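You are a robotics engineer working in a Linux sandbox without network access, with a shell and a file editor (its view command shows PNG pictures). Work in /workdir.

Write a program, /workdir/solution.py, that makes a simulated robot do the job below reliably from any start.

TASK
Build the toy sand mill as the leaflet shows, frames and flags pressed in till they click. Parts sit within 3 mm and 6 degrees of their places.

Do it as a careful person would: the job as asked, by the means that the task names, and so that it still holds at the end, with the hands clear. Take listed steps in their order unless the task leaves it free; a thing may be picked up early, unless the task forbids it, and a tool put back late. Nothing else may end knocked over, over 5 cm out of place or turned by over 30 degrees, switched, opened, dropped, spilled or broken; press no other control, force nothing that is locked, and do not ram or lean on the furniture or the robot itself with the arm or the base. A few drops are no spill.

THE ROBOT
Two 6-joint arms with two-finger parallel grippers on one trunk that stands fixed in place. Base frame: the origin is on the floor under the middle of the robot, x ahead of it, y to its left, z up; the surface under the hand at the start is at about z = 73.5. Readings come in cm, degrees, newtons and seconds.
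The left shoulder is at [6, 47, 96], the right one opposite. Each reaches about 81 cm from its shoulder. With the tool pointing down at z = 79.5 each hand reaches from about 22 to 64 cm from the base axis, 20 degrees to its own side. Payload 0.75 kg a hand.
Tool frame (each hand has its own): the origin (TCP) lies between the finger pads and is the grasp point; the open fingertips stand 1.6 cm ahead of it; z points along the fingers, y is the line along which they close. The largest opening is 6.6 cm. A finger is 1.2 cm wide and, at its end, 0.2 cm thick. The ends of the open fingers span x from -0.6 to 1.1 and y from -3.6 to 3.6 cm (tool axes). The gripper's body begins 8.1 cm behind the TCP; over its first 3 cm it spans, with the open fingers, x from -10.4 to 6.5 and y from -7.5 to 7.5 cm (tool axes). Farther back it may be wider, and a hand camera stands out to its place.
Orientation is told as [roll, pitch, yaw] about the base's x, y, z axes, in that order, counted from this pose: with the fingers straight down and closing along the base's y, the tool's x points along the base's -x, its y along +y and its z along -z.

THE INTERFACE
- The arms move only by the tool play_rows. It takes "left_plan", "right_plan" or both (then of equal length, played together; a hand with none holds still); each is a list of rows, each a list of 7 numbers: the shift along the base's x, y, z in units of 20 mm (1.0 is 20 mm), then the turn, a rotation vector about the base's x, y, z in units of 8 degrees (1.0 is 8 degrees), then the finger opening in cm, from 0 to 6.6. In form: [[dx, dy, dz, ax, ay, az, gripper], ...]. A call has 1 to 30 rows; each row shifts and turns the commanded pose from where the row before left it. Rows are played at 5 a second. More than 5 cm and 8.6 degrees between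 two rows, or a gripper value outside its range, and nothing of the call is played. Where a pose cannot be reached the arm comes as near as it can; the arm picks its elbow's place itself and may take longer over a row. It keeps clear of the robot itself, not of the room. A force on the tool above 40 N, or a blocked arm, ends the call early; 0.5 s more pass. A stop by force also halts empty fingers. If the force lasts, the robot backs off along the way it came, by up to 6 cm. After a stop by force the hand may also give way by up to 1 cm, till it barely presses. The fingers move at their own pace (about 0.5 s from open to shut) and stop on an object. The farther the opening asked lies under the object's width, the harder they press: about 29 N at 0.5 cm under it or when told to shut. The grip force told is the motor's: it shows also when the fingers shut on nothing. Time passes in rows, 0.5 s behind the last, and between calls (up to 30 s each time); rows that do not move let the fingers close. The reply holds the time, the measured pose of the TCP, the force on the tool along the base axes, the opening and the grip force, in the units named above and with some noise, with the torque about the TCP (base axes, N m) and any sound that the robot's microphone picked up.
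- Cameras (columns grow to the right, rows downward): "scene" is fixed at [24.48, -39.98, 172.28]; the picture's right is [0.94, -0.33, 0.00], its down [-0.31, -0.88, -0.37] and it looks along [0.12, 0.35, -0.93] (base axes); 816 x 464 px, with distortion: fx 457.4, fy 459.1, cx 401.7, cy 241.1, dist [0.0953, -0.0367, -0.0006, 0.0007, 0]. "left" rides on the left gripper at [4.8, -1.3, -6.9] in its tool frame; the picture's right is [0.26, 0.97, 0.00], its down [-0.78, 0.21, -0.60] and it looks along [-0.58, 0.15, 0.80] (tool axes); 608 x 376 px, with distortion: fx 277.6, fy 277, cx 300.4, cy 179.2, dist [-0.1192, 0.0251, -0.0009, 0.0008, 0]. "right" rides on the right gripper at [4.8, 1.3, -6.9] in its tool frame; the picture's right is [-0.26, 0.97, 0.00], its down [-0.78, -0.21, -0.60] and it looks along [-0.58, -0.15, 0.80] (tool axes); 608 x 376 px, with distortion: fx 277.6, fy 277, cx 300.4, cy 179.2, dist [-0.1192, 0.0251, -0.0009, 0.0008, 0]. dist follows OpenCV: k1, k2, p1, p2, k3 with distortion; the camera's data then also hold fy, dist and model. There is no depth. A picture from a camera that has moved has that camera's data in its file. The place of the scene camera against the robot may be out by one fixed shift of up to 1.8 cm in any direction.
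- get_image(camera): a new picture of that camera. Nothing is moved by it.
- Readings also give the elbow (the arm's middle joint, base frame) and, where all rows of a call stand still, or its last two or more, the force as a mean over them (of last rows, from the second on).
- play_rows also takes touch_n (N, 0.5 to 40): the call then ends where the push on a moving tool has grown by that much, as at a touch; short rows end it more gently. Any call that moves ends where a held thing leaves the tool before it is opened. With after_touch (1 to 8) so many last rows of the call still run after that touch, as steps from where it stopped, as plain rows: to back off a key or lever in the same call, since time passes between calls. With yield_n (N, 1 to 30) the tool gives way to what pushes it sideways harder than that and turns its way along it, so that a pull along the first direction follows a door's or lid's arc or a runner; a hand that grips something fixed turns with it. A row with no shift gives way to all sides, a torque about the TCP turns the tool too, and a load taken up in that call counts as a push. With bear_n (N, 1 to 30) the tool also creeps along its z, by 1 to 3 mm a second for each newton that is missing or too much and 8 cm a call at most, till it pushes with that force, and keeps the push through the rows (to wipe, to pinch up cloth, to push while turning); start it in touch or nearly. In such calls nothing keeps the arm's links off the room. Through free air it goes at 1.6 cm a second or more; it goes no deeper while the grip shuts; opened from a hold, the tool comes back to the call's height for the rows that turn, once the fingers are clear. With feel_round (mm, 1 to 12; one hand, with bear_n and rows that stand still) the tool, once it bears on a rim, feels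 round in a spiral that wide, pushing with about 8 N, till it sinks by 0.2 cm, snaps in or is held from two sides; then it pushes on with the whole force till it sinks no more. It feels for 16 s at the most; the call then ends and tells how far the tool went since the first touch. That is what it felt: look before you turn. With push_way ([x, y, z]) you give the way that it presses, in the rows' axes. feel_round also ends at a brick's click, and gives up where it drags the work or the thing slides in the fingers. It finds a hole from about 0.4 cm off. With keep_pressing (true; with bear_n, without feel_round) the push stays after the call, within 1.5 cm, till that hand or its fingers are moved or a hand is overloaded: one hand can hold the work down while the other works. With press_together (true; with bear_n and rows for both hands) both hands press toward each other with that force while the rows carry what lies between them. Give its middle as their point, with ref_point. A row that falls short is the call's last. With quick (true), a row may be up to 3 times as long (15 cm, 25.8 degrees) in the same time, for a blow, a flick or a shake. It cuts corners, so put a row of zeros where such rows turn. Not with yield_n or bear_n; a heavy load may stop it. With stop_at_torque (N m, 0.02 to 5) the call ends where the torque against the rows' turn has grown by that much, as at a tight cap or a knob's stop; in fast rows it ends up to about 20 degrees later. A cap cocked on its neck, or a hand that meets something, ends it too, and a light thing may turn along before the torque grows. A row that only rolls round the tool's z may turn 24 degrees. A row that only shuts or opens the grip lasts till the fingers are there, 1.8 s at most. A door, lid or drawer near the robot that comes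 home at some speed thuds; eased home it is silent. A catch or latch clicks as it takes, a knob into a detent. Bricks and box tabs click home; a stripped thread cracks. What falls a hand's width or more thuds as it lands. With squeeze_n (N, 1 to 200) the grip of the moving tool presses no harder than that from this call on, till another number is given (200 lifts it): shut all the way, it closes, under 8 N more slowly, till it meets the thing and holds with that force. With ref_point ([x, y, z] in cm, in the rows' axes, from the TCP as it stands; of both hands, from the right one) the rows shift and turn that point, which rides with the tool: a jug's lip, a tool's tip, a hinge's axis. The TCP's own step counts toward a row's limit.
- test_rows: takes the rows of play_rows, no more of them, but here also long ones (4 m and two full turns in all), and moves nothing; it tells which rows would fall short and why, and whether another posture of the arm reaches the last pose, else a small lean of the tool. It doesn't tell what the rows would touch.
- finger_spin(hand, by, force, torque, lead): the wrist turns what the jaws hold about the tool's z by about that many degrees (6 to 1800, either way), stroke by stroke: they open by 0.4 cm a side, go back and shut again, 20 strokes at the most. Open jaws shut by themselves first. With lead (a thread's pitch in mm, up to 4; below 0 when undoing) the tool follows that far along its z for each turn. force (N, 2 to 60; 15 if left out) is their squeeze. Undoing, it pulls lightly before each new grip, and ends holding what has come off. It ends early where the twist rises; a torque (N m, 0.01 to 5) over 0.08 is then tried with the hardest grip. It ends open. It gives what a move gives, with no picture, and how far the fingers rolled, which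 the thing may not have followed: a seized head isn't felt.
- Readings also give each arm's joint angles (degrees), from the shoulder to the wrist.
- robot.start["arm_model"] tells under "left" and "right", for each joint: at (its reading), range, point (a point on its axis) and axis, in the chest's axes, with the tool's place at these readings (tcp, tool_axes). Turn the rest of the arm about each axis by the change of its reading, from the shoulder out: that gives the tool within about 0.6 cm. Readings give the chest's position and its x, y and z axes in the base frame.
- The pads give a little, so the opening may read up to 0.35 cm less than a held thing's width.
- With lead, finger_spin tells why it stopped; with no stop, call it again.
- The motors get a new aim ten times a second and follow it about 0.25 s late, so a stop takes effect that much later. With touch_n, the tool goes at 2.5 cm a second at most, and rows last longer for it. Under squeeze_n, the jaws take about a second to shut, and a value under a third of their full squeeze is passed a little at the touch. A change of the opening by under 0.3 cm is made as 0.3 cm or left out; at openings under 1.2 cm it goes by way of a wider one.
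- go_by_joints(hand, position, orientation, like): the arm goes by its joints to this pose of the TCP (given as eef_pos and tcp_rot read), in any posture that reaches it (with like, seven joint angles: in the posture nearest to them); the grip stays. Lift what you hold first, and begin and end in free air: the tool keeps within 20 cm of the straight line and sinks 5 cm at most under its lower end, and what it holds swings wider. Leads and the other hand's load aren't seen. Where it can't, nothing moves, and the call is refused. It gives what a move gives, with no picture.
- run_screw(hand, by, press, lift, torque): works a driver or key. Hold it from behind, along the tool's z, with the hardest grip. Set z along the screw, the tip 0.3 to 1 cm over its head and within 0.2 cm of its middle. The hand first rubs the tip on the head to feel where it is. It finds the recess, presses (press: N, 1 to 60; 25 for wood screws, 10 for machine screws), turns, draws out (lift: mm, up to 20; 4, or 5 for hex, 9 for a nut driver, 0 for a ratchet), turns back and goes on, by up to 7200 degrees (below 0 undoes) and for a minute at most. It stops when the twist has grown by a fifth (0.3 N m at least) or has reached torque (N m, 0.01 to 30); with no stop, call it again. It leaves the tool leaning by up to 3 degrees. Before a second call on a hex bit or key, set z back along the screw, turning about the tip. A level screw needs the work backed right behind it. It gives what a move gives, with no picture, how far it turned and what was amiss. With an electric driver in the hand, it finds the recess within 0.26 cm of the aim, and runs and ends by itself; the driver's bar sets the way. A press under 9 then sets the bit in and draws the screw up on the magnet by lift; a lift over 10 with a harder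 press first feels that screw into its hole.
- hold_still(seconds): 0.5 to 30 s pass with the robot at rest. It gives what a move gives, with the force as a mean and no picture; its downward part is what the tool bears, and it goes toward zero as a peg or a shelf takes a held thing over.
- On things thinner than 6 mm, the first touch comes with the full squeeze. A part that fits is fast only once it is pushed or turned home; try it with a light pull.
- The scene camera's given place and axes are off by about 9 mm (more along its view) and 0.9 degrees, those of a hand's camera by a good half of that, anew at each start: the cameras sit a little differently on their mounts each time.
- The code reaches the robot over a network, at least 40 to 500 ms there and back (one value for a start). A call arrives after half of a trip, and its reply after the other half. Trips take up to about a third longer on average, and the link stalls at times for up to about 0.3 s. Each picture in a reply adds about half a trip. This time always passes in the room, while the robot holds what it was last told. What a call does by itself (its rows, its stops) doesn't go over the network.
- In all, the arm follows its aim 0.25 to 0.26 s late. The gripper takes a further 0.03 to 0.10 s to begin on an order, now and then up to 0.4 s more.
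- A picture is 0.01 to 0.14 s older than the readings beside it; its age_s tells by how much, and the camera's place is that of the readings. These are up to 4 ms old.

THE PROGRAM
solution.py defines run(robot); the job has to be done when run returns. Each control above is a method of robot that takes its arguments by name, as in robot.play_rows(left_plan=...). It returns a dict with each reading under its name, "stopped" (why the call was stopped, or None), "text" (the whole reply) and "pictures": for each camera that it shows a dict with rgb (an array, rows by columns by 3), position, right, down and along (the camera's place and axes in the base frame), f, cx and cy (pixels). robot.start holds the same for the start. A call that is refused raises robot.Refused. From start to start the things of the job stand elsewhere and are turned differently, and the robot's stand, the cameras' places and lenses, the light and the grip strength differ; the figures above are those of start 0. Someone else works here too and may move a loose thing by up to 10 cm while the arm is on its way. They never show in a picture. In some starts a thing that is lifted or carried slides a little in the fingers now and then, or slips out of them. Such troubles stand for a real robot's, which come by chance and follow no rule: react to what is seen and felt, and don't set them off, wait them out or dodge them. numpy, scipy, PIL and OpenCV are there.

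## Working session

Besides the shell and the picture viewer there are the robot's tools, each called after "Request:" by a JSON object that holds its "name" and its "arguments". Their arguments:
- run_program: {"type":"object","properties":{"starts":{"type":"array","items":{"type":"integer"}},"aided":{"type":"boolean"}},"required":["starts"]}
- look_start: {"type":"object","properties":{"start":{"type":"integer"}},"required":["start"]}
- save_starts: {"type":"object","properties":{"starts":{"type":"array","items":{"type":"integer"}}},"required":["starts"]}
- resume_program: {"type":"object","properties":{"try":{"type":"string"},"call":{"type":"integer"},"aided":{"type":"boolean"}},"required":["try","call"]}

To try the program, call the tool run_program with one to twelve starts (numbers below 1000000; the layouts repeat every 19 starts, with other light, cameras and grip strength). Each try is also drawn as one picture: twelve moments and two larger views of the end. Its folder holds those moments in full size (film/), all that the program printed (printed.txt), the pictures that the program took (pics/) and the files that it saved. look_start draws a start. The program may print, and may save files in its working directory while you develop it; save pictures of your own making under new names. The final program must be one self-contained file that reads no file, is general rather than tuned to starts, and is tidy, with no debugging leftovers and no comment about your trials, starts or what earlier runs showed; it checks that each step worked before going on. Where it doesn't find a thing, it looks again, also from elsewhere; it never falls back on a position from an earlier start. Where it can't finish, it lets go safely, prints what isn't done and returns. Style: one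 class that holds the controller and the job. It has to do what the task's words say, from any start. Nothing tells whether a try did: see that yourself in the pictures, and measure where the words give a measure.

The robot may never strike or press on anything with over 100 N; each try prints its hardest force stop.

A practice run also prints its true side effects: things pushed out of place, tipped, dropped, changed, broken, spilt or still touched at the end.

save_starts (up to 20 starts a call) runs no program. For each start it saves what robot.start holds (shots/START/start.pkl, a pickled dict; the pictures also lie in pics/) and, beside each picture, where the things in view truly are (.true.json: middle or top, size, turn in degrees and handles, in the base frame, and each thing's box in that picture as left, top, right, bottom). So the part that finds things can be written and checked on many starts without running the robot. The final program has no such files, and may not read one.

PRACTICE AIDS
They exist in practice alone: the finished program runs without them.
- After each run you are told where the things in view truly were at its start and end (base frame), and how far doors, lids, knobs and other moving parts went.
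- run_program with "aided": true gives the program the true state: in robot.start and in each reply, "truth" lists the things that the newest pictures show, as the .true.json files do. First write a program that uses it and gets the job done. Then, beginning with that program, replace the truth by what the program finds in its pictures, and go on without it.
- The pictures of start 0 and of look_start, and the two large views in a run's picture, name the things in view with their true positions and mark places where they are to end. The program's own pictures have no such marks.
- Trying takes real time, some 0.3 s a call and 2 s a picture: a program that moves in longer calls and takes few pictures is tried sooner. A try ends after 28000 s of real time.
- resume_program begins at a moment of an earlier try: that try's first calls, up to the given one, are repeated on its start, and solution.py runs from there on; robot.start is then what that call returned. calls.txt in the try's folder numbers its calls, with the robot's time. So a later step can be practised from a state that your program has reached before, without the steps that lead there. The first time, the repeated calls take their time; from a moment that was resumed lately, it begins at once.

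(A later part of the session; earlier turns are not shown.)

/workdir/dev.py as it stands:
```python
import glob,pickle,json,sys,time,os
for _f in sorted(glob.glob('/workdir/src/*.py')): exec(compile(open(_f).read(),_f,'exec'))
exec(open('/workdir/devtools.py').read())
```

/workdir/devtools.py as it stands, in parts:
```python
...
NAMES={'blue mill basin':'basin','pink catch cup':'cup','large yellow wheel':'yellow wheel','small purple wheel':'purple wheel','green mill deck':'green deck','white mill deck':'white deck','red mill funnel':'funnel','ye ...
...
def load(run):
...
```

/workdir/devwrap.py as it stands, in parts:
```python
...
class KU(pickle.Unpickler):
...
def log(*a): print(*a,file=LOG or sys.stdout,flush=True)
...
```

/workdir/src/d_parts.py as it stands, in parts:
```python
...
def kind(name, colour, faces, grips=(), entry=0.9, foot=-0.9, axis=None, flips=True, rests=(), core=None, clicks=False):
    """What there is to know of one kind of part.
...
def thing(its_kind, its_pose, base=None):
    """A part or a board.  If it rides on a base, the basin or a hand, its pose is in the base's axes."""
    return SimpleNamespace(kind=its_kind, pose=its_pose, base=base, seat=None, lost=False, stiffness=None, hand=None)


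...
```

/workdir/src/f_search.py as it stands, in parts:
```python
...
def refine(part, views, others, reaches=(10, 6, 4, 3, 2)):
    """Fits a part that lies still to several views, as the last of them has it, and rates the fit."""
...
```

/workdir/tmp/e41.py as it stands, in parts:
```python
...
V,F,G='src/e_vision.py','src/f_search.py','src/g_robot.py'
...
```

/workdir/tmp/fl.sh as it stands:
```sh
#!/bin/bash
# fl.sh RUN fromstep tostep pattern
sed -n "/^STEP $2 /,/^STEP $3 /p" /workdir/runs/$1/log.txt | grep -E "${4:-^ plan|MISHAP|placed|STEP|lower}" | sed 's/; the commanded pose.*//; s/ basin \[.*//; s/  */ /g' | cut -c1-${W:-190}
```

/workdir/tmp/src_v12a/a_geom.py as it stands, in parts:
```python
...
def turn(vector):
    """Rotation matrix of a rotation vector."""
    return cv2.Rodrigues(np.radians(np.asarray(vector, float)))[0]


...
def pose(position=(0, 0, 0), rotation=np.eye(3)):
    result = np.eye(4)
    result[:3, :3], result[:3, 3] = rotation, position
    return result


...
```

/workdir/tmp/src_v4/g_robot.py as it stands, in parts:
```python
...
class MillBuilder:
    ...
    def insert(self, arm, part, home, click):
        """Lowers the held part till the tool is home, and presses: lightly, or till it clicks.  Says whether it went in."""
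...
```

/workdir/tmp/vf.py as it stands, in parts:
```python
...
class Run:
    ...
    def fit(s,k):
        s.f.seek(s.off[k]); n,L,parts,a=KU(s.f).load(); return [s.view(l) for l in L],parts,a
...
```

```bash
cd /workdir && W=230 tmp/fl.sh 032_start219 8 10 'plan|MISHAP|placed|STEP|lower|press|pick|spot|held' | head -90
```

```text
STEP 8 white deck [354 t579 cpu79]
 plan [354 t579 cpu79] white deck [48.21 44.99 74.22] left [46.7 45.2 75.6] yaw-9 tilt15 roll1 w 5.2 direct
 fit#149 white deck held s0.82 n134 [-0.04 -0.1 -0.05 -0.07 0.01 -0.29] | views [0.82]
 picked [367 t600 cpu80] w 5.11 [-0.33 0.02 -0.07 -0.27 -0.69 -0.28]
 !! [369 t608 cpu80] ['stopped in row 10 (left hand): the held thing left the tool
 placed [370 t610 cpu80] white deck [44.97 37.33] [-1.29 0.02 2.19] [ -0.5 -165.7 0.3] TRUE [-22.2 40.31 3.1 ] y-143 t0
MISHAP [370 t610 cpu80] the left arm stopped short: stopped in row 10 (left hand): the held thing left the tool
 plan [378 t627 cpu84] white deck [43.1 39.12 75.8 ] left [43. 39.1 77.1] yaw-67 tilt13 roll5 w 5.2 direct
 fit#155 white deck held s0.62 n134 [ 0.21 0.03 -0.12 6.99 -0.35 -0.78] | views [0.62]
 fit#156 white deck held s0.71 n152 [ 0.23 0.06 -0.13 2.77 17.83 -0.48] | views [0.71]
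 fit#157 white deck held s0.62 n135 [ -0. 0.03 0.03 6.9 -18.3 -1.9 ] | views [0.62]
 fit#158 white deck held s0.28 n78 [-0.01 0.08 -0.21 3.84 6.27 -5.43] | views [0.28]
 fit#159 white deck held s0.19 n35 [ 0.05 0.06 0.25 4.92 -2.22 3.14] | views [0.19]
 picked [390 t646 cpu86] w 5.15 [ 0.28 0.04 -0.17 -0.13 -0.62 0.7 ]
 fit#161 white deck held s0.68 n160 [-0.03 0.03 0.04 -4.99 -0.57 -0.11] | views [0.68]
 fit#162 white deck held s0.44 n104 [ 0.17 -0.02 -0.32 3.67 16.24 0.25] | views [0.44]
 fit#163 white deck held s0.67 n158 [ -0.19 0.03 0.25 -4.84 -18.53 0.65] | views [0.67]
 fit#164 white deck held s0.33 n99 [-0.15 0.08 -0.44 -4.33 15.41 -7.26] | views [0.33]
 fit#165 white deck held s0.22 n49 [ 0.05 0.13 0.15 -9.32 -10.1 11.45] | views [0.22]
 fit#166 white deck held s0.69 n272 [-0.03 0.03 0.04 -5.26 -0.49 -0.14] | base s0.91 [ 0.13 -0.05 -0.28 0.04 -0.2 -0.16] | views [0.67 0.71]
 fit#167 white deck held s0.69 n271 [-0.01 0. -0. -0.37 0.08 -0.04] | base s0.91 [ 0.13 -0.05 -0.28 0.11 -0.23 -0.17] | views [0.67 0.71]
 fit#168 white deck held s0.69 n271 [-0.03 0.03 0.04 -5.25 -0.49 -0.14] | base s0.90 [ 0.03 -0.32 -0.07 0.06 -0.19 -0.16] | views [0.66 0.71]
 fit#169 white deck held s0.69 n271 [-0.01 0. -0. -0.34 0.07 -0.04] | base s0.91 [ 0.03 -0.32 -0.07 0.05 -0.21 -0.16] | views [0.67 0.7 ]
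 fit#171 white deck held s0.70 n162 [-0.17 -0. 0.01 0.63 0.8 0.05] | views [0.7]
 fit#172 white deck held s0.73 n279 [-0.17 0. 0.01 0.06 0.72 -0. ] | base s0.83 [ 0.05 -0.22 -0.25 0.12 0.47 -0. ] | views [0.63 0.69]
 fit#173 white deck held s0.72 n277 [-0. 0. 0. -0.57 -0.08 -0.05] | base s0.83 [ 0.05 -0.22 -0.25 0.14 0.47 0.01] | views [0.62 0.68]
 fit#174 white deck held s0.72 n275 [-0.17 0. 0.01 0.1 0.73 0.01] | base s0.85 [-0.06 -0.48 -0.04 0.18 0.44 0.14] | views [0.63 0.67]
 fit#175 white deck held s0.72 n275 [-0. 0. 0. -0.55 -0.07 -0.04] | base s0.83 [-0.06 -0.48 -0.04 0.17 0.45 0. ] | views [0.62 0.68]
 lower [404 t672 cpu89] True [-0.09 -0.1 0.18]
 fit#177 white deck held s0.67 n152 [-0.01 0. 0.01 -0.32 -0.25 -0.07] | views [0.67]
 fit#178 white deck held s0.33 n76 [ 0.13 0.05 -0.27 -1.37 11.88 -1.38] | views [0.33]
 fit#179 white deck held s0.67 n152 [ -0.2 0. 0.15 -0.21 -18.2 -0.04] | views [0.67]
 fit#180 white deck held s0.26 n75 [-0.05 0.03 -0.12 -1.38 4.36 -8.21] | views [0.26]
 fit#181 white deck held s0.04 n7 [ 0.1 -0.14 0.01 4.78 -1. 2.34] | views [0.04]
 fit#182 white deck held s0.64 n238 [-0.01 0. 0.01 -0.56 -0.29 -0.05] | base s0.81 [ 0.34 0.04 -0.21 -0.06 -0.25 -0.22] | views [0.58 0.66]
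 fit#183 white deck held s0.64 n237 [-0.01 0. 0. -0.47 -0.25 -0.07] | base s0.81 [ 0.22 -0.17 0.01 0.04 -0.15 0.02] | views [0.58 0.67]
 placed [413 t682 cpu91] white deck [0.18 1.03] [-0.1 -0.11 16.66] [ 0.5 -0.6 -0.5] TRUE [-0.07 0.07 17.2 ] y0 t180
STEP 9 flag [413 t682 cpu91]
 plan [413 t682 cpu94] flag [ 54.22 -29.52 74.53] right [ 55.6 -29.6 75.6] yaw28 tilt33 roll-15 w 0.6 via [10. -4.2 2.1] [ 0. 0. 180.]
 fit#190 flag held s0.97 n95 [-0.04 -0.09 -0.06 5.21 -0.14 -4.5 ] | views [0.97]
 picked [426 t707 cpu94] w 0.46 [ 0.04 -0.04 -0.05 5.68 -1.87 -4.29]
 fit#191 flag held s0.97 n104 [ 0.06 -0. -0.02 0.16 0.66 -0.04] | views [0.97]
 fit#192 flag held s0.97 n142 [ 0.05 -0. -0.01 0.18 0.63 -0.06] | base s0.66 [ 0.12 0.19 0.06 0.46 0.19 -0.33] | views [0.82]
 fit#193 flag held s0.93 n100 [ 0. 0. 0. 0.05 0.02 -0.08] | views [0.93]
 fit#194 flag held s0.93 n135 [-0.01 0. 0. 0.01 -0.07 -0.08] | base s0.65 [-0.02 -0.01 -0.11 -0.21 -0.31 0.01] | views [0.8]
 lower [437 t725 cpu95] True [-0.19 0.13 -0.07]
 placed [440 t730 cpu95] flag [0.05 0.71] [10.08 -4.21 2.14] [ -1. 0.4 179.7] TRUE [29.49 -9.97 5.4 ] y-135 t0 [ 19.87 -20.01 1.3 ] y82 t93
 plan [440 t730 cpu95] flag [ 48.58 -27.17 78.88] right [ 48.1 -27.2 83.2] yaw-1 tilt20 roll-0 w 0.2 direct
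 fit#199 flag held s1.00 n46 [-0.05 -0.11 0.15 0.03 0.18 -0.31] | views [1.]
 picked [453 t753 cpu96] w 0.07 [-0.18 -0.08 0.21 0.16 -0.36 -0.36]
 fit#201 flag held s0.98 n42 [-0.01 -0. 0.05 -0.06 0.08 -0.25] | views [0.98]
 fit#202 flag held s0.89 n88 [ 0.05 0.01 -0.16 0.23 0.04 -0.08] | base s0.70 [-0.27 0.03 -0.02 0.16 0.28 -0.14] | views [0.82 0.6 ]
 fit#204 flag held s0.93 n42 [-0.06 -0.01 0.14 0.1 -0.22 0.79] | views [0.93]
 fit#205 flag held s0.87 n79 [-0.01 0. -0.02 -0.06 -0.09 0.12] | base s0.73 [-0.18 0.13 -0.09 0.03 -0.03 -0.03] | views [0.8 0.67]
 fit#206 flag held s0.88 n81 [ 0.04 0.01 -0.14 -0.19 0.13 -0.72] | base s0.76 [-0.18 0.13 -0.1 0.03 -0.05 -0.02] | views [0.8 0.68]
 lower [469 t781 cpu98] False [-0.54 0.03 0.17]
 fit#208 flag held s0.82 n36 [-0.04 -0.01 0.11 -0.03 -0.04 0.5 ] | views [0.82]
 fit#209 flag held s0.88 n75 [ 0.01 0. -0.02 -0.13 -0.17 -0.45] | base s0.78 [-0.11 0. 0.05 -0.02 0.07 -0.02] | views [0.8 0.69]
 fit#210 flag held s0.89 n76 [ 0.04 0.01 -0.13 -0.09 -0.12 -0.83] | base s0.78 [-0.11 0. 0.05 -0.02 0.06 -0.02] | views [0.8 0.69]
 fit#212 flag held s0.93 n41 [-0.04 -0.01 0.11 0.05 0.17 0.66] | views [0.93]
 fit#213 flag held s0.86 n78 [ 0.01 -0. 0.01 -0.02 -0.01 -0.35] | base s0.75 [-0.13 0.07 0.02 -0.05 -0.02 0.08] | views [0.8 0.69]
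 fit#214 flag held s0.86 n81 [ 0.05 0. -0.09 0.06 -0.17 -0.66] | base s0.75 [-0.13 0.07 0.02 -0.06 -0.03 0.09] | views [0.8 0.7]
 lower [486 t802 cpu100] False [-0.39 0.18 -0.11]
 fit#216 flag held s0.85 n39 [-0.06 -0.01 0.08 -0.07 1.85 1.35] | views [0.85]
 fit#217 flag held s0.85 n78 [-0.01 0. -0.04 -0. -0.05 0.34] | base s0.73 [-0.15 0.05 0.03 0.08 0.04 -0.04] | views [0.81 0.67]
 fit#218 flag held s0.85 n76 [ 0.05 0.01 -0.13 0.11 -1.93 -0.88] | base s0.73 [-0.16 0.06 0.01 0.09 -0. 0.02] | views [0.8 0.66]
 fit#220 flag held s0.89 n41 [-0.04 -0.01 0.09 -0.1 2.25 1.09] | views [0.89]
 fit#221 flag held s0.84 n74 [-0. -0. 0.03 0.12 -0.04 0.34] | base s0.71 [-0.15 0.08 -0. -0.02 0.04 -0.05] | views [0.8 0.71]
 fit#222 flag held s0.84 n74 [ 0.04 0.01 -0.05 0.25 -2.28 -0.57] | base s0.69 [-0.16 0.08 -0.01 -0.01 0.05 -0.06] | views [0.8 0.7]
 lower [503 t822 cpu102] False [-0.32 -0.09 0.12]
 fit#224 flag held s0.91 n41 [-0.04 -0.01 0.13 -0.27 0.39 -0.2 ] | views [0.91]
 fit#225 flag held s0.85 n80 [ 0.03 0.01 -0.12 0.13 0.12 0.07] | base s0.73 [-0.09 -0. 0.09 -0.04 -0.02 0.1 ] | views [0.78 0.69]
 fit#226 flag held s0.84 n81 [ 0.07 0.02 -0.22 0.43 -0.49 0.12] | base s0.73 [-0.1 0.01 0.08 -0.01 -0. 0.11] | views [0.78 0.68]
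 fit#228 flag held s0.85 n40 [-0.05 -0.01 0.13 -0.42 -0.2 -0.73] | views [0.85]
 fit#229 flag held s0.88 n77 [-0.04 -0.01 0.12 0.04 -0.14 0.02] | base s0.69 [-0.08 0.04 -0.05 0.04 0.04 0.1 ] | views [0.78 0.68]
 fit#230 flag held s0.87 n78 [ 0.02 -0. -0.01 0.48 0.08 0.81] | base s0.70 [-0.08 0.04 -0.05 0.03 0.04 0.1 ] | views [0.79 0.68]
 lower [520 t843 cpu103] False [-0.3 0.19 0.18]
 fit#232 flag held s0.84 n41 [-0.03 -0. 0.08 -0.48 0.01 -0.23] | views [0.84]
 fit#233 flag held s0.86 n83 [-0.01 0.01 -0.04 -0.09 0.13 0.56] | base s0.68 [-0.14 0.04 0.04 -0.02 0.02 -0.11] | views [0.79 0.66]
 fit#235 flag held s0.83 n40 [-0.02 -0. 0.1 -0.01 2.53 1.46] | views [0.83]
 fit#236 flag held s0.88 n77 [ 0.03 -0. 0.02 0.11 -0.13 -0.25] | base s0.67 [-0.1 0.04 -0.03 -0.01 -0.06 -0.03] | views [0.78 0.67]
 fit#237 flag held s0.86 n76 [ 0.05 0. -0.07 0.18 -2.66 -1.52] | base s0.67 [-0.1 0.04 -0.03 0.01 -0.07 -0.05] | views [0.78 0.66]
 lower [536 t862 cpu105] False [-0.15 -0.13 -0.08]
 fit#239 flag held s0.86 n42 [-0.06 -0.01 0.12 -0.33 -0.04 -0.81] | views [0.86]
 fit#240 flag held s0.84 n79 [-0.03 0. -0.03 0.15 -0.24 0.14] | base s0.75 [-0.16 0.06 0.07 0.01 0.08 0.05] | views [0.78 0.67]
 fit#241 flag held s0.85 n79 [ 0.03 0.01 -0.14 0.42 -0.17 0.65] | base s0.75 [-0.16 0.06 0.06 -0.01 0.05 0.04] | views [0.77 0.67]
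 fit#243 flag held s0.91 n40 [-0.03 0. 0.06 -0.8 3.35 0.86] | views [0.91]
 fit#244 flag held s0.86 n76 [ 0. -0. 0.04 -0.18 0.33 0.29] | base s0.64 [-0.18 0.07 -0.01 -0.01 -0.07 0.06] | views [0.78 0.66]
 fit#245 flag held s0.83 n74 [ 0.02 -0. -0.01 0.8 -2.83 0.3 ] | base s0.66 [-0.18 0.06 -0.01 -0.07 -0.05 -0. ] | views [0.79 0.67]
 lower [550 t879 cpu107] False [-0.06 -0.16 0.07]
```

```bash
cd /workdir && cat devwrap.py | cut -c1-260
```

```text
class Rec:
    "records every call; pictures stay in pics/"
    def __init__(s,robot):
        s.r=robot; s.start=robot.start; s.Refused=robot.Refused; s.n=0; s.pics=0; s.f=open('rec.pkl','wb'); s.truth={}
        pickle.dump(('start',{},robot.start),s.f)
    def __getattr__(s,name):
        def call(**kw):
            o=getattr(s.r,name)(**kw); s.n+=1
            if name=='get_image': s.pics+=1; s.seen=o.get('truth',[])
            pickle.dump((name,kw,dict(o,pictures={c:{k:v for k,v in p.items() if k!='rgb'} for c,p in (o.get('pictures') or {}).items()})),s.f); s.f.flush()
            return o
        return call

import traceback,io
class KP(pickle.Pickler):
    def persistent_id(s,o):
        if isinstance(o,NS) and KINDS.get(getattr(o,'name',None)) is o: return o.name
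class KU(pickle.Unpickler):
    def persistent_load(s,n): return KINDS[n]
LOG=None
def log(*a): print(*a,file=LOG or sys.stdout,flush=True)
def ps(p): return '%s %s'%(p[:3,3].round(2),turn_of(p).round(1))
def ts(t): return '%s yaw%.0f tilt%.0f roll%.0f'%(t[:3,3].round(1),wrap(heading(t[:,1])-90),np.degrees(np.arctan2(-t[2,0],-t[2,2])),np.degrees(np.arcsin(t[2,1])))
_fit=fit; DEV=NS(b=None,f=None,n=0,quiet=0)
def fit(views,parts,*a):
    b=DEV.b; keep=b and not DEV.quiet and all(hasattr(v,'pic') for v in views)
    if keep:
        lite=[NS(**{k:x for k,x in vars(v).items() if k not in('image','hsv','masks','blocked','unsure','screens')}) for v in views]
        KP(DEV.f).dump((b.robot.n,lite,parts,a)); DEV.f.flush(); before=[x.pose for x in (parts[-1],parts[0],views[0])]
    _fit(views,parts,*a)
    if keep:
        p=parts[-1]; log('  fit#%d'%DEV.n,p.kind.name,'held' if p.base and p.base.hand else '','s%.2f n%d'%(p.score,p.support),offset(before[0],p.pose),*(('| base s%.2f'%parts[0].score,offset(before[1],parts[0].pose)) if len(parts)>1 else ()),'| views',np.arra
_search=search
def search(*a):
    DEV.quiet+=1
    try: p=_search(*a)
    finally: DEV.quiet-=1
    if DEV.b and len(a[0])>1: log('  search',a[1].name,p and ('m%.2f d%.2f'%(p.merit,p.detail),middle_of(p),round(angle(p.pose[:3,2],Z))))
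    return p
STD=('stops so far','time','left_','right_','chest','left joints','right joints')
class Dev(MillBuilder):
    def __init__(s,robot):
        global LOG
        LOG=open('log.txt','w'); super().__init__(Rec(robot)); DEV.b=s; DEV.f=open('fits.pkl','wb'); s.k=0; s.notes=[]
    def at(s): return '[%d t%.0f cpu%.0f]'%(s.robot.n,s.reply['time'],time.process_time())
    def look(s,arm,picture=None):
        v=super().look(arm,picture)
        if picture is None: v.pic=s.robot.pics-1; v.widths={h:a.width for h,a in s.arms.items()}; v.first=v.pose
        return v
    def take_in(s,r):
        super().take_in(r); x=[l for l in r['text'].split('\n') if not l.startswith(STD)]
        if x and s.robot.n: log('  !!',s.at(),x)
    def save(s,tag):
        f=open('state_%s.pkl'%tag,'wb'); KP(f).dump({k:v for k,v in vars(s).items() if k!='robot'}); f.close()
    def plan(s,part,goal):
        s.save('plan%d'%s.robot.n); o=super().plan(part,goal)
        log(' plan',s.at(),part.kind.name,middle_of(part),o[0].hand,ts(o[2]),'w',o[1].width,'direct' if o[3] is goal else 'via '+ps(o[3].pose)); return o
    def play(s,arm,c):
        super().play(arm,c)
        if getattr(s,'trace',None): log('     at',apply(arm.pose,s.trace[1])-apply(*s.trace))
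    def lower(s,arm,part,home):
        s.trace=(home,apply(part.pose,part.kind.foot))
        try: o=super().lower(arm,part,home)
        finally: s.trace=None
        log('  lower',s.at(),o,offset(arm.pose,home)[3:])
        if not o: s.notes.append('%d:miss'%s.k)
        return o
    def press(s,*a):
        o=super().press(*a)
        if not o: s.notes.append('%d:noclick'%s.k)
        return o
    def pick(s,part,goal):
        o=super().pick(part,goal); log(' picked',s.at(),'w',o[0].width,offset(inv(o[0].hold.tool),nearest_twin(part.kind,part.pose,inv(o[0].hold.tool)))); return o
    def sits(s,*a):
        o=super().sits(*a)
        if not o: s.report('redo')
        return o
    def report(s,x):
        log('MISHAP',s.at(),x); s.notes.append('%d:%s'%(s.k,x))
    def travel(s,arm,tool):
        super().travel(arm,tool); e=offset(arm.pose,tool); log('  travel',s.at(),arm.hand[0],ts(tool),'q',arm.q.round(),'err %.1f %.1f'%(norm(e[:3]),norm(e[3:])))
    def route(s,arm,tool):
        o=super().route(arm,tool)
        if not o[1]: log('   route not clear',arm.hand[0],ts(tool))
        return o
    def nudge(s,arm,*a):
        e=super().nudge(arm,*a); getattr(s,'trace',None) or log('    nudge',e); return e
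    def push(s,arm,q,point,force,*a):
        super().push(arm,q,point,force,*a); log('   push',s.at(),force,apply(arm.pose@inv(forward(arm.hand,q)),point)-point,offset(forward(arm.hand,q),arm.pose),s.reply[arm.hand+'_wrist_force'],'w',arm.width)
    def place(s,arm,part,site):
        try: return super().place(arm,part,site)
        finally: log(' placed',s.at(),part.kind.name,misfit(part.kind,place_of(part),s.site_pose(site)),ps(part.pose),s.true(part.kind.name))
    def true(s,name):
        T=getattr(s.robot,'seen',[]); B=[t for t in T if 'basin' in t['name']]; P=[t for t in T if NAMES.get(t['name'])==name]
        if not B: return 'ABS '+' '.join('%s y%.0f t%d'%(t['centre'],t['yaw'],t['tilt']) for t in P)
        b=pose(np.array(B[0]['centre'])-.8*Z,turn(Z*B[0]['yaw']))
        return 'TRUE '+' '.join('%s y%.0f t%d'%(apply(inv(b),t['centre']),wrap(t['yaw']-B[0]['yaw']),t['tilt']) for t in P)+' basin %s %s'%(B[0]['centre'],B[0]['yaw'])
    def do_step(s,*a):
        s.save('step%d'%s.k); log('STEP',s.k,a[0].name,s.at())
        try: super().do_step(*a)
        except RuntimeError as e:
            if a[0].name not in ('flag','cup','yellow wheel','purple wheel'): raise
            s.report('GIVEN UP'); s.free_hands()
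            for t in [t for t in s.things if t.kind is a[0] and t.seat is None][:1]: s.things=[x for x in s.things if x is not t]
        s.k+=1
    def set_basin(s):
        s.save('basin'); log('BASIN',s.at(),[a.bias for a in s.arms.values()]); super().set_basin()
```

```bash
cd /workdir && sed -n 1,94p src/d_parts.py; for d in runs/0*; do f=$d/printed.txt; g=$d/log.txt; n=$(cat $g 2>/dev/null | grep -cE "^MISHAP.*(held thing left|slipped out)"); m=$(cat $f | grep -cE "^Trying.*(held thing left|slipped out)"); [ "$n$m" != "00" ] && echo -n "$(basename $d):$n/$m "; done; echo; ls -d runs/0* | wc -l
```

```text
# ------------------------------------------------------------------------------------- parts

Z_TO_X = np.array([[0.0, 0, 1], [1, 0, 0], [0, 1, 0]])
SPAN = 4.2      # Distance of the frames and of the flags from the middle of the mill.
PEG = 1.76      # Distance of a frame's pegs from its middle.
PENNANT = 0.2   # Thickness of a pennant.
TABLE = 73.5
BOARD, BOARD_HALF = 0.9, (14, 11.5)     # The two boards on which the parts are laid out.
# Holes on the boards in which parts can stand.
FRAME_STANDS = [(9, y, 2.1) for y in (-8.7, -2.9, 2.9, 8.7)]
FLAG_STANDS = (10, -SPAN, 2.1), (10, SPAN, 2.1)
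FUNNEL_STAND = -8.5, -7, 2.3


def off_the_clutter(points):
    """How far points, counted from the middle of the boards, are from the tubs, the leaflet and the side walls."""
    x, y, z = points[:, 0], np.abs(points[:, 1]), points[:, 2]
    tubs, leaflet = (11 - x, 42.5 - y, z - 11), (23 + 0.4 * z - x, y - 22, z - 28)
    return np.min([np.max(tubs, 0), np.max(leaflet, 0), 61.5 - y], 0)


def box(half_x, half_y, low, high, x=0.0, y=0.0, holes=()):
    return block(rectangle(half_x, half_y, low, x, y), rectangle(half_x, half_y, high, x, y), blind=holes)


def slot_hole(half_x, half_y, top, bottom, x=0.0, y=0.0):
    return [rectangle(half_x, half_y, z, x, y) for z in (top, bottom)]


def round_hole(radius, top, bottom, x=0.0, y=0.0, count=14):
    return [circle(radius, z, x, count) + y * Y for z in (top, bottom)]


def basin_faces():
    profile = (0.5, 0), (0.1, 0.25), (0, 1.3), (0.22, 1.3), (0.42, 0.65), (0.57, 0.46), (0.82, 0.4)
    faces = loft([rounded(8.5 - inset, 6 - inset, 2 - inset, z) for inset, z in profile])
    for x in (-SPAN, SPAN):
        faces += box(1.1, 2.59, 0.4, 1.6, x, holes=[slot_hole(0.53, 1.04, 1.6, 0.55, x)])
    return faces + lathe([(2.19, 0.4), (2.19, 0.9), (2.1, 0.9), (2.1, 0.401)])


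def frame_faces(height, slot):
    half = [(2.2, 0), (2.2, height), (0.78, height), (0.38, height - 0.6), (0.38, slot)]
    faces = placed(plate(np.array(half + [(-y, z) for y, z in half[::-1]]), 0.395), Z_TO_X)
    for y in (-PEG, PEG):
        faces += loft([rectangle(size, size, height + z, 0, y) for size, z in ((0.35, 0), (0.35, 0.7), (0.22, 0.9))])
    return faces + loft([rectangle(size, size + 0.5, z) for size, z in ((0.26, -0.9), (0.39, -0.73), (0.39, 0))])


def deck_faces(sockets):
    holes = [slot_hole(0.53, 0.53, 1.2, 0, x, y) for x in (-SPAN, SPAN) for y in (-PEG, PEG)]
    holes.append(round_hole(1.05, 1.2, 0, count=20))
    return block(rectangle(5.6, 2.6, 0), rectangle(5.6, 2.6, 1.2), holes, sockets)


def wheel_faces(radius):
    faces = lathe([(0.3, -4.9), (0.3, -3.6), (0.65, -3.6), (0.65, 3.6), (0.3, 3.6), (0.3, 4.9)], 14)
    for z in (-1.3, 1.15):
        faces += lathe([(radius, z), (radius, z + 0.15)])
    return placed(faces, Z_TO_X)


def funnel_faces():
    return lathe([(0.76, -1.1), (0.85, -0.9), (0.85, 0), (1.4, 0), (1.4, 0.4), (0.87, 0.4), (2.9, 2.7), (2.9, 4.0),
                  (2.65, 4.0), (2.65, 2.8), (0.62, 0.5)])


def sieve_faces():
    faces = lathe([(2.37, -0.8), (2.5, 0), (2.9, 0), (2.9, 0.3), (2.18, 0.3), (2.15, -0.7)])
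    return faces + lathe([(0.6, -0.7), (0.6, 1.82), (0.52, 1.9)], 16)


def flag_faces():
    faces = lathe([(0.22, -0.9), (0.29, -0.75), (0.29, 0), (0.63, 0), (0.63, 0.3), (0.29, 0.3), (0.29, 7.53)], 14)
    return faces + placed(plate(np.array([(0.29, 5.46), (2.54, 6.44), (0.29, 7.35)]), PENNANT / 2), turn(90 * X))


def frame_board_faces():
    faces = box(*BOARD_HALF, 0, BOARD)
    for x, y, z in FRAME_STANDS:
        faces += box(2.5, 1.2, BOARD, z, x, y, [slot_hole(1.04, 0.53, z, 1.05, x, y)])
    return faces


def wheel_board_faces():
    x, y, z = FUNNEL_STAND
    faces = box(*BOARD_HALF, 0, BOARD) + box(2, 2, BOARD, z, x, y, [round_hole(1.05, z, 1, x, y)])
    faces += box(1.2, 6.5, BOARD, 2.1, 10, 0, [round_hole(0.44, z, 1, x, y) for x, y, z in FLAG_STANDS])
    for x, top in ((-9.5, 5.1), (0, 4.4)):
        for y in (4.8 - SPAN, 4.8 + SPAN):
            faces += box(1.2, 0.4, BOARD, top, x, y)
    return faces


018_start17:2/0 019_start21:1/0 023_start19:2/0 024_start33:1/0 025_start73:1/0 026_start103:0/1 027_start103:1/0 028_start117:1/0 028_start122:1/0 032_start219:1/0 
162cat: runs/002_start1/printed.txt: No such file or directory
```

```bash
cd /workdir && W=200 tmp/fl.sh 032_start219 8 9 'travel|search|fit#15[0-4]|!!|plan' | head -30; cat tmp/vf.py | head -40; cat t_drop.py
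```

```text
 plan [354 t579 cpu79] white deck [48.21 44.99 74.22] left [46.7 45.2 75.6] yaw-9 tilt15 roll1 w 5.2 direct
 travel [355 t584 cpu79] l [44. 41.9 86.4] yaw21 tilt-0 roll0 q [ 7. 15. 109. 0. 56. 28.] err 0.3 0.2
 travel [357 t587 cpu79] l [46. 45.3 80.3] yaw-9 tilt15 roll-0 q [ 1. 19. 121. 4. 26. -11.] err 0.1 0.4
 !! [369 t608 cpu80] ['stopped in row 10 (left hand): the held thing left the tool
 travel [373 t617 cpu81] l [32. 42.6 98.1] yaw-3 tilt-0 roll0 q [ 10. -16. 122. -0. 74. 7.] err 0.3 0.5
 travel [375 t620 cpu81] l [41.5 33.8 98.1] yaw67 tilt-0 roll0 q [20. 5. 99. -0. 76. 87.] err 0.1 0.1
 search white deck ('m0.63 d0.23', array([42.97, 38.91, 75.69]), 14)
 travel [377 t627 cpu83] l [40.6 42.5 86.1] yaw-72 tilt-0 roll0 q [ 8. 10. 117. -0. 52. -64.] err 0.1 0.5
 fit#150 white deck s0.74 n226 [-0.1 0.07 0.11 0.31 0.66 -0.09] | views [0.74]
 fit#151 white deck s0.74 n227 [-0.1 0.07 0.11 0.32 0.63 -0.08] | views [0.74]
 plan [378 t627 cpu84] white deck [43.1 39.12 75.8 ] left [43. 39.1 77.1] yaw-67 tilt13 roll5 w 5.2 direct
 travel [379 t631 cpu84] l [39.1 40.7 86.2] yaw-37 tilt-0 roll0 q [ 11. 8. 120. 0. 51. -27.] err 0.1 0.4
 fit#152 white deck s0.74 n211 [ 0.07 0.05 -0.15 0.47 -3.91 0.71] | views [0.74]
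 fit#153 white deck s0.74 n211 [ 0.07 0.05 -0.15 0.47 -3.91 0.71] | views [0.74]
 travel [381 t634 cpu85] l [42.7 39.7 81.7] yaw-66 tilt14 roll0 q [ 5. 17. 120. 19. 38. -76.] err 0.2 0.6
 fit#154 white deck s0.81 n463 [ 0.04 -0.1 0.13 0.79 2.06 0.04] | views [0.8 0.82]
 travel [391 t653 cpu86] l [35.6 2. 95. ] yaw-46 tilt-1 roll-0 q [57. 41. 49. 0. 91. 11.] err 0.3 0.5
 travel [393 t657 cpu86] r [ 30.1 -12. 97.2] yaw75 tilt40 roll0 q [ 48. -3. 120. 34. 31. -52.] err 0.5 1.0
import sys; sys.path.insert(0,'/workdir')
from dev import *
exec(open('/workdir/devwrap.py').read())
class Refused(Exception): pass
import __main__; __main__.Refused=Refused
class Run:
    def __init__(s,run):
        s.d=glob.glob(f'/workdir/runs/{run}')[0]; s.R=load(s.d); s.G=[r for r in s.R if r[0]=='get_image']; s.off=[]; s.f=open(s.d+'/fits.pkl','rb')
        try:
            while True: o=s.f.tell(); KU(s.f).load(); s.off.append(o)
        except Exception: pass
    def view(s,l):
        v=make_view(pic(s.G[l.pic]),l.arm.white,l.first)
        add_hands(v,l.arm.hand,dict(l.tools,**{l.arm.hand:l.first@inv(l.arm.mount)}),l.widths)
        vars(v).update(vars(l)); return v
    def fit(s,k):
        s.f.seek(s.off[k]); n,L,parts,a=KU(s.f).load(); return [s.view(l) for l in L],parts,a
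    def state(s,tag):
        b=MillBuilder.__new__(MillBuilder); vars(b).update(KU(open(f'{s.d}/state_{tag}.pkl','rb')).load()); return b
if __name__=='__main__':
    ims=[]; size=int(os.environ.get('S',400)); cols=int(os.environ.get('C',4))
    for a in sys.argv[1:]:
        if '_' in a: r=Run(a); continue
        V,P,A=r.fit(int(a.strip('br')))
        if 'b' not in a: fit(V,P,*A); print(a,P[-1].kind.name,'%.2f'%P[-1].score,ps(place_of(P[-1],V[-1])))
        for v in V: ims.append(draw(v,P,size,None if os.environ.get('ALL') else [P[-1]],a+v.arm.hand[0],int(os.environ.get('PAD',15)),raw='r' in a))
    sheet(ims,min(cols,len(ims)))

import os
class Drop(Dev):
    def __init__(s,robot):
        super().__init__(robot); n=int(os.getcwd().split('start')[-1]); s.rng=np.random.default_rng(n)
        s.drops=set(([5,6,8],[1,4,6,12],[1,2,8],[2,5,8,11])[n%4] if n not in (103,109) else ())
    def pick(s,part,goal):
        arm,site=super().pick(part,goal)
        if s.k in s.drops and site is goal and part is not s.basin:
            s.drops.remove(s.k); h=s.rng.uniform(0.1,5.5); s.lift(arm,h*Z); s.set_fingers(arm,arm.width+1.2); s.lift(arm,3*Z); s.set_fingers(arm,0.0)
            raise RuntimeError('DROP%.0f'%h)
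        return arm,site
    def report(s,x):
        super().report(x); s.notes[-1]=s.notes[-1].replace('the ','').replace('cannot be taken to its place from where it seems to lie','NOPLAN')[:40]
def run(robot):
    cv2.setNumThreads(1); b=Drop(robot)
    try: b.build()
    except Exception: log(traceback.format_exc()); print('FAILED at step',b.k,traceback.format_exc().split('\n')[-2])
    log('END',b.at()); print(b.at(),'; '.join(b.notes)[:700])
```

```bash
cd /workdir && S=420 C=3 python tmp/vf.py 032_start219 150r 152r 154r 182r && grep -hE "^MISHAP.*(held thing left|slipped out)" -B2 runs/0{18_start17,19_start21,23_start19,24_start33,25_start73,27_start103,28_start117,28_start122}/log.txt | grep -E "placed|slipped" | cut -c1-130
```

```text
150r white deck 0.74 [43.2  39.02 75.21] [ -3.  -14.1 -67.4]
152r white deck 0.74 [43.26 39.07 75.06] [ -0.2 -17.3 -66.9]
154r white deck 0.81 [43.31 38.97 75.19] [ -0.7 -15.  -66.9]
182r white deck 0.64 [35.17  0.86 90.22] [  0.5   0.3 -46. ]
 placed [662 t1093 cpu317] flag [3.63 4.48] [-0.72  0.55  3.35] [120.6  91.8  32.6] TRUE [-0.87 -1.12 23.3 ] y-3 t4 [ 7.54 -1.48 2
MISHAP [41 t89 cpu100] the basin slipped out of the fingers
 placed [260 t400 cpu129] green deck [29.98 31.33] [0.46 0.   2.  ] [-179.1    0.5   15.4] TRUE [-23.37  17.84   3.9 ] y149 t0 bas
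 placed [427 t687 cpu142] white deck [37.4  27.66] [0.57 0.01 1.91] [-179.     0.2   15. ] TRUE [-19.58  31.93   3.9 ] y152 t0 bas
 placed [386 t730 cpu125] white deck [35.94 58.32] [0.18 0.01 1.83] [-178.9    0.2   15.9] TRUE [-20.78  28.86   3.9 ] y-121 t0 ba
 placed [264 t421 cpu122] green deck [31.8   3.08] [0.56 0.   1.84] [  -0.1 -179.5   -0.2] TRUE [-23.19  20.93   3.9 ] y-4 t0 basi
 placed [453 t647 cpu150] white deck [33.08 57.13] [0.56 0.01 1.91] [-178.2   -0.    23.8] TRUE [-15.91  28.92   3.9 ] y-123 t0 ba
```

View /workdir/tmp/m.png

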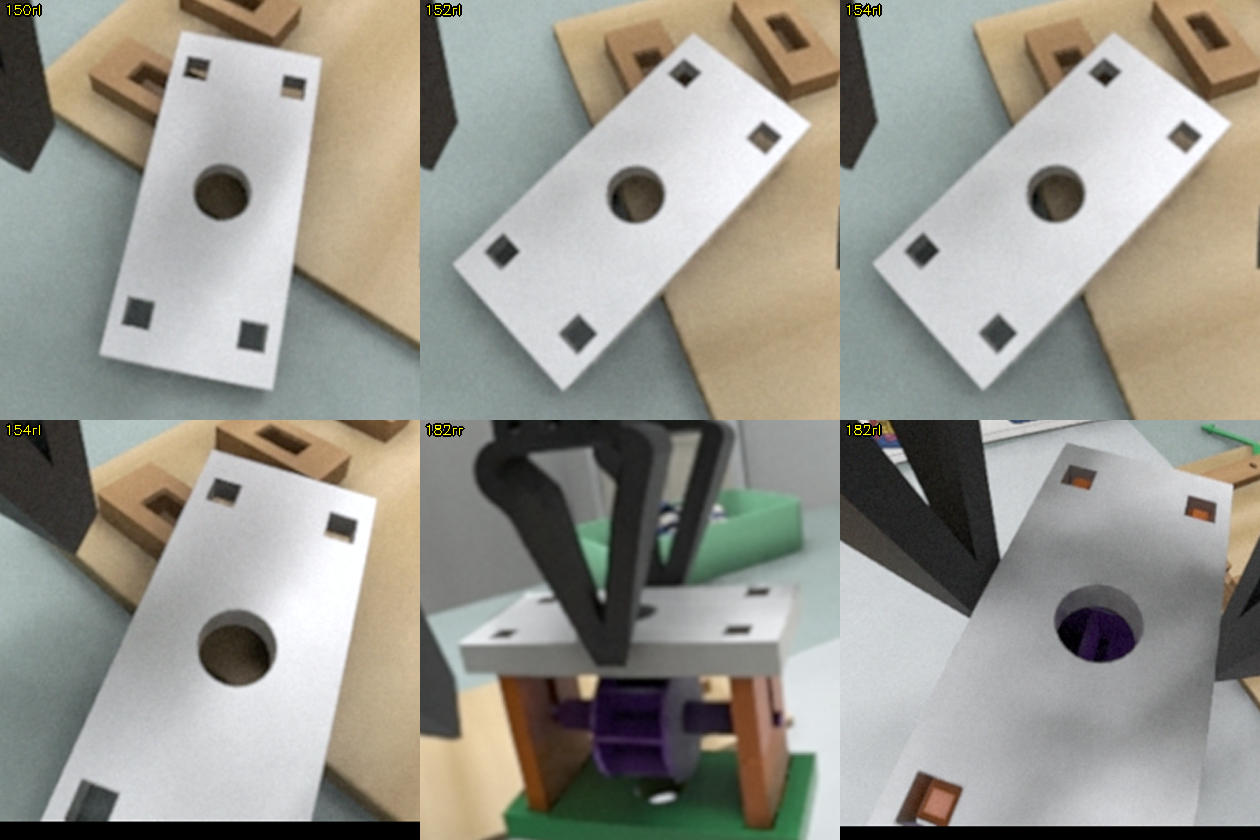

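```bash
cd /workdir && cat mkres.sh; cat t_res.py 2>/dev/null; sed -n 240,330p src/e_vision.py; ls runs/*/fits.pkl | sed 's/runs.//; s/_.*//' | uniq -c | tr '\n' ' '; nproc
```

```text
#!/bin/bash
# mkres.sh RUN STEP : development build that goes on from a saved step
cd /workdir; cat > tmp/t_res.py <<F

def run(robot):
    global LOG
    cv2.setNumThreads(1); b=Dev.__new__(Dev); LOG=open('log.txt','w')
    vars(b).update(KU(io.BytesIO(bytes.fromhex('$(python - <<G
import sys; sys.path.insert(0,'tmp')
from vf import *
s=Run('$1').state('step$2'); d={k:v for k,v in vars(s).items() if k not in('mishaps','reply','trace')}
f=io.BytesIO(); KP(f).dump(d); print(f.getvalue().hex())
G
)'))).load())
    b.robot=Rec(robot); b.mishaps=(RuntimeError,robot.Refused); DEV.b=b; DEV.f=open('fits.pkl','wb'); b.notes=[]
    b.snaps=b.pops=0; b.snaps=b.missing_clicks(); b.take_in(robot.start)
    for t in b.things:
        if t.kind.name=='flag' and t.pose[2,2]<.7: t.pose=squared(t.pose,Z)
    try:
        for step in list(b.steps())[$2:${3:-99}]: b.do_step(*step)
    except Exception: log(traceback.format_exc()); print('FAILED at step',b.k,traceback.format_exc().split('\n')[-2])
    log('END',b.at()); print(b.at(),'; '.join(b.notes)[:600])
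F
./build.sh tmp/t_res.py; grep "^STEP $2 " runs/$1/log.txt
        distance, weight = colour_steps(view, part.kind.colour, pixels, zoom * normals, reach)
    else:
        distance, weight = sharp_steps(view, part.kind.colour, pixels, zoom * normals, edges.rim, edges.outline, reach)
    return SimpleNamespace(view=view, part=part, points=points, normals=normals / zoom, weight=weight, error=distance,
                           outline=edges.outline[pick], target=pixels + zoom * normals * distance[:, None])


def floor_push(part, boards):
    """The terms of the normal equations that keep a loose part from sinking into the table or a board."""
    corners = apply(part.pose, part.kind.mesh.corners)
    depth = floor_under(boards, corners, 0.5) - 0.15 - corners[:, 2]
    slope = np.c_[0 * corners + Z, np.radians(np.cross(corners - part.pose[:3, 3], Z))][depth > 0]
    weight = 2e4 / max(len(slope), 1)
    return weight * slope.T @ slope, weight * slope.T @ depth[depth > 0]


def adjust(free, matches, scale, boards):
    """One robust Gauss-Newton step for the free poses.  Returns their information matrix."""
    slot = {id(each): slice(6 * k, 6 * k + 6) for k, each in enumerate(free)}
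    matrix, vector = np.zeros((6 * len(free), 6 * len(free))), np.zeros(6 * len(free))
    for each in free:
        matrix[slot[id(each)], slot[id(each)]] = each.stiffness
        vector[slot[id(each)]] = each.stiffness @ offset(each.pose, each.prior)
    if boards:
        stiffness, push = floor_push(free[-1], boards)
        matrix[-6:, -6:] += stiffness
        vector[-6:] += push
    for match in matches:
        view, part = match.view, match.part
        world = apply(place_of(part, view), match.points)
        pixels = pixels_of(view, world[None] + np.vstack([0 * Z, 0.01 * np.eye(3)])[:, None])
        slope = ((pixels[1:] - pixels[0]) * match.normals).sum(2).T / 0.01
        match.error = ((match.target - pixels[0]) * match.normals).sum(1)
        weight = match.weight / (1 + (match.error / scale) ** 2) ** 2 / scale ** 2
        blocks = []
        for each, outer, sign in ((part, carrier_of(part, view), 1), (part.base, pose(), 1), (view, pose(), -1)):
            if id(each) in slot:
                lever = np.radians(np.cross(world - (outer @ each.pose)[:3, 3], slope))
                blocks.append((slot[id(each)], sign * np.c_[slope @ outer[:3, :3], lever @ outer[:3, :3]]))
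        for rows, a in blocks:
            vector[rows] += a.T @ (weight * match.error)
            for columns, b in blocks:
                matrix[rows, columns] += a.T @ (weight[:, None] * b)
    step = np.linalg.solve(matrix, vector)
    for each in free:
        each.pose = moved(each.pose, *step[slot[id(each)]].reshape(2, 3))
    return matrix


def fit(views, parts, reaches=(12, 7, 4, 2.5, 2), spacing=4.0, boards=()):
    """Moves the loosened views and parts till the meshes' edges lie on those in the pictures.

    Leaves in each view and part `extent`, the count of its outline points, `support`, that of those found,
    `score`, their share, and `detail`, a like measure for the inner edges.  The loosened ones also get
    `spread`, the covariance of their pose.  If the boards are given, the last part lies on them or on the table.
    """
    free = [each for each in (*views, *parts) if each.stiffness is not None]
    for reach in reaches:
        matches = [measure(view, edges, reach) for view in views for edges in visible_edges(view, parts, spacing)]
        matches = [match for match in matches if match]
        for factor in (1.0, 0.7, 0.55):
            matrix = adjust(free, matches, reach * factor, boards)
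    spread = np.linalg.inv(matrix)
    for k, each in enumerate(free):
        each.spread, each.stiffness = spread[6 * k:6 * k + 6, 6 * k:6 * k + 6], None
    for each in (*views, *parts):
        own = [match for match in matches if match.view is each or match.part is each]
        found = np.concatenate([[]] + [(m.weight > 0.3) & (np.abs(m.error) < 1.2) for m in own])
        outline = np.concatenate([[]] + [m.outline for m in own])
        each.extent, each.support = outline.sum(), found @ outline
        each.score, each.detail = np.array([each.support, (found - 0.3) @ (1 - outline)]) / max(each.extent, 8)


def best_shift(view, edge_sets, reach):
    """The shift in pixels that lays the outlines best on their colours."""
    steps = np.arange(-reach, reach + 1, 2.0)
    shifts = np.stack(np.meshgrid(steps, steps), -1).reshape(-1, 1, 2)
    merit = np.zeros(len(shifts))
    for edges in edge_sets:
        pick = edges.outline
        pixels, normals = edge_pixels(view, edges.part, edges.points[pick], edges.along[pick])
        mask = colour_mask(view, edges.part.kind.colour)
        merit += (sample(mask, shifts + pixels - 3 * normals) - sample(mask, shifts + pixels + 3 * normals)).sum(1)
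    return shifts[((merit + 1) * (1 - 0.15 * (norm(shifts[:, 0], axis=1) / max(reach, 1)) ** 2)).argmax(), 0]


      3 010       1 011       1 012       1 013       6 014       1 015       4 016       4 017       6 018       8 019       1 020       6 021      12 022       9 023      12 024      12 025      10 027      12 028       1 030       3 031      10 032 2
```

```bash
cd /workdir && cat > tmp/ud.py <<'EOF'
import sys; sys.path.insert(0,'tmp')
from vf import *
cv2.setNumThreads(1)
OVER=pose(1.2*Z,turn(180*X))
out=[]
for d in sorted(glob.glob('runs/0*/fits.pkl')):
    name=d.split('/')[1]
    if int(name[:3]) not in map(int,sys.argv[1:]): continue
    ks=[int(l.split()[0][4:]) for l in open(f'runs/{name}/log.txt') if l.startswith('  fit#') and ' deck  s' in l and '| base' not in l]
    if not ks: continue
    try: r=Run(name)
    except Exception as e: print(name,e); continue
    seen=set()
    for k in ks:
        r.f.seek(r.off[k]); n,L,P,A=KU(r.f).load()
        if len(L)>1 or L[0].pic in seen: continue
        seen.add(L[0].pic)
        V,P,A=r.fit(k); p=P[0]
        T=[t for t in r.G[L[0].pic][2].get('truth',[]) if NAMES.get(t['name'])==p.kind.name]
        a=thing(p.kind,p.pose); refine(a,V,A[2])
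        if not T or a.merit<0.25: continue
        b=thing(p.kind,a.pose@OVER); refine(b,V,A[2],(3,2))
        if a.pose[2,2]<0: a,b=b,a
        out.append((name,k,p.kind.name[0],T[0]['tilt'],round(a.detail-b.detail,3),round(a.merit,2),round(b.merit,2)))
for c in 'gw':
    for up in (1,0):
        o=sorted([x for x in out if x[2]==c and (x[3]<90)==up],key=lambda x:x[4])
        print(c,up,len(o),[float(x[4]) for x in o]); print('   ',[(x[0],x[1],float(x[5])) for x in (o[:3] if up else o[-3:])])
EOF
(python tmp/ud.py 27 28 31 > tmp/ud1.txt 2>&1 &) ; python tmp/ud.py 24 25 32; sleep 20; cat tmp/ud1.txt
```

```text
Traceback (most recent call last):
  File "/workdir/tmp/ud.py", line 20, in <module>
    a=thing(p.kind,p.pose); refine(a,V,A[2])
                                       ~^^^
IndexError: tuple index out of rangeTraceback (most recent call last):
  File "/workdir/tmp/ud.py", line 20, in <module>
    a=thing(p.kind,p.pose); refine(a,V,A[2])
                                       ~^^^
IndexError: tuple index out of range
```

```bash
cd /workdir && sed -i 's/V,P,A=r.fit(k); p=P\[0\]/V,P,A=r.fit(k); p=P[0]; A=(list(A)+[[],[],[]])/' tmp/ud.py && (python tmp/ud.py 27 28 31 > tmp/ud1.txt 2>&1 & python tmp/ud.py 24 25 32; wait); cat tmp/ud1.txt
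```

```text
g 1 35 [0.19, 0.198, 0.2, 0.202, 0.203, 0.204, 0.21, 0.212, 0.212, 0.214, 0.214, 0.215, 0.216, 0.218, 0.219, 0.223, 0.225, 0.225, 0.226, 0.227, 0.227, 0.231, 0.234, 0.24, 0.245, 0.248, 0.248, 0.251, 0.257, 0.257, 0.261, 0.28, 0.284, 0.286, 0.298]
    [('024_start80', 32, 0.88), ('032_start219', 72, 0.57), ('032_start219', 69, 0.75)]
g 0 0 []
    []
w 1 32 [-0.026, -0.013, -0.01, 0.018, 0.03, 0.032, 0.035, 0.036, 0.053, 0.055, 0.059, 0.063, 0.065, 0.066, 0.073, 0.073, 0.074, 0.074, 0.076, 0.079, 0.083, 0.083, 0.087, 0.087, 0.091, 0.093, 0.102, 0.102, 0.102, 0.103, 0.121, 0.131]
    [('025_start73', 91, 0.47), ('025_start63', 86, 0.46), ('025_start60', 81, 0.5)]
w 0 2 [-0.057, -0.046]
    [('032_start219', 150, 0.58), ('032_start219', 152, 0.65)]
g 1 41 [0.069, 0.166, 0.171, 0.183, 0.186, 0.193, 0.194, 0.194, 0.201, 0.203, 0.204, 0.207, 0.208, 0.208, 0.208, 0.21, 0.21, 0.211, 0.211, 0.214, 0.215, 0.219, 0.221, 0.221, 0.221, 0.222, 0.222, 0.223, 0.225, 0.232, 0.235, 0.256, 0.259, 0.259, 0.264, 0.264, 0.265, 0.275, 0.283, 0.301, 0.392]
    [('031_start202', 57, 0.87), ('028_start121', 90, 0.72), ('028_start69', 57, 0.67)]
g 0 0 []
    []
w 1 86 [-0.042, -0.015, -0.015, -0.009, 0.008, 0.024, 0.046, 0.048, 0.05, 0.054, 0.055, 0.056, 0.057, 0.059, 0.06, 0.062, 0.063, 0.064, 0.064, 0.065, 0.065, 0.066, 0.066, 0.066, 0.068, 0.069, 0.069, 0.07, 0.071, 0.071, 0.072, 0.073, 0.074, 0.074, 0.075, 0.076, 0.076, 0.077, 0.078, 0.078, 0.079, 0.079, 0.079, 0.08, 0.08, 0.081, 0.081, 0.082, 0.084, 0.086, 0.086, 0.086, 0.087, 0.089, 0.089, 0.089, 0.09, 0.091, 0.091, 0.093, 0.095, 0.096, 0.096, 0.097, 0.097, 0.097, 0.097, 0.097, 0.098, 0.099, 0.1, 0.101, 0.102, 0.103, 0.105, 0.105, 0.106, 0.109, 0.11, 0.113, 0.117, 0.118, 0.119, 0.121, 0.121, 0.125]
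    [('028_start123', 92, 0.7), ('027_start112', 93, 0.51), ('027_start116', 114, 0.4)]
w 0 0 []
    []
```

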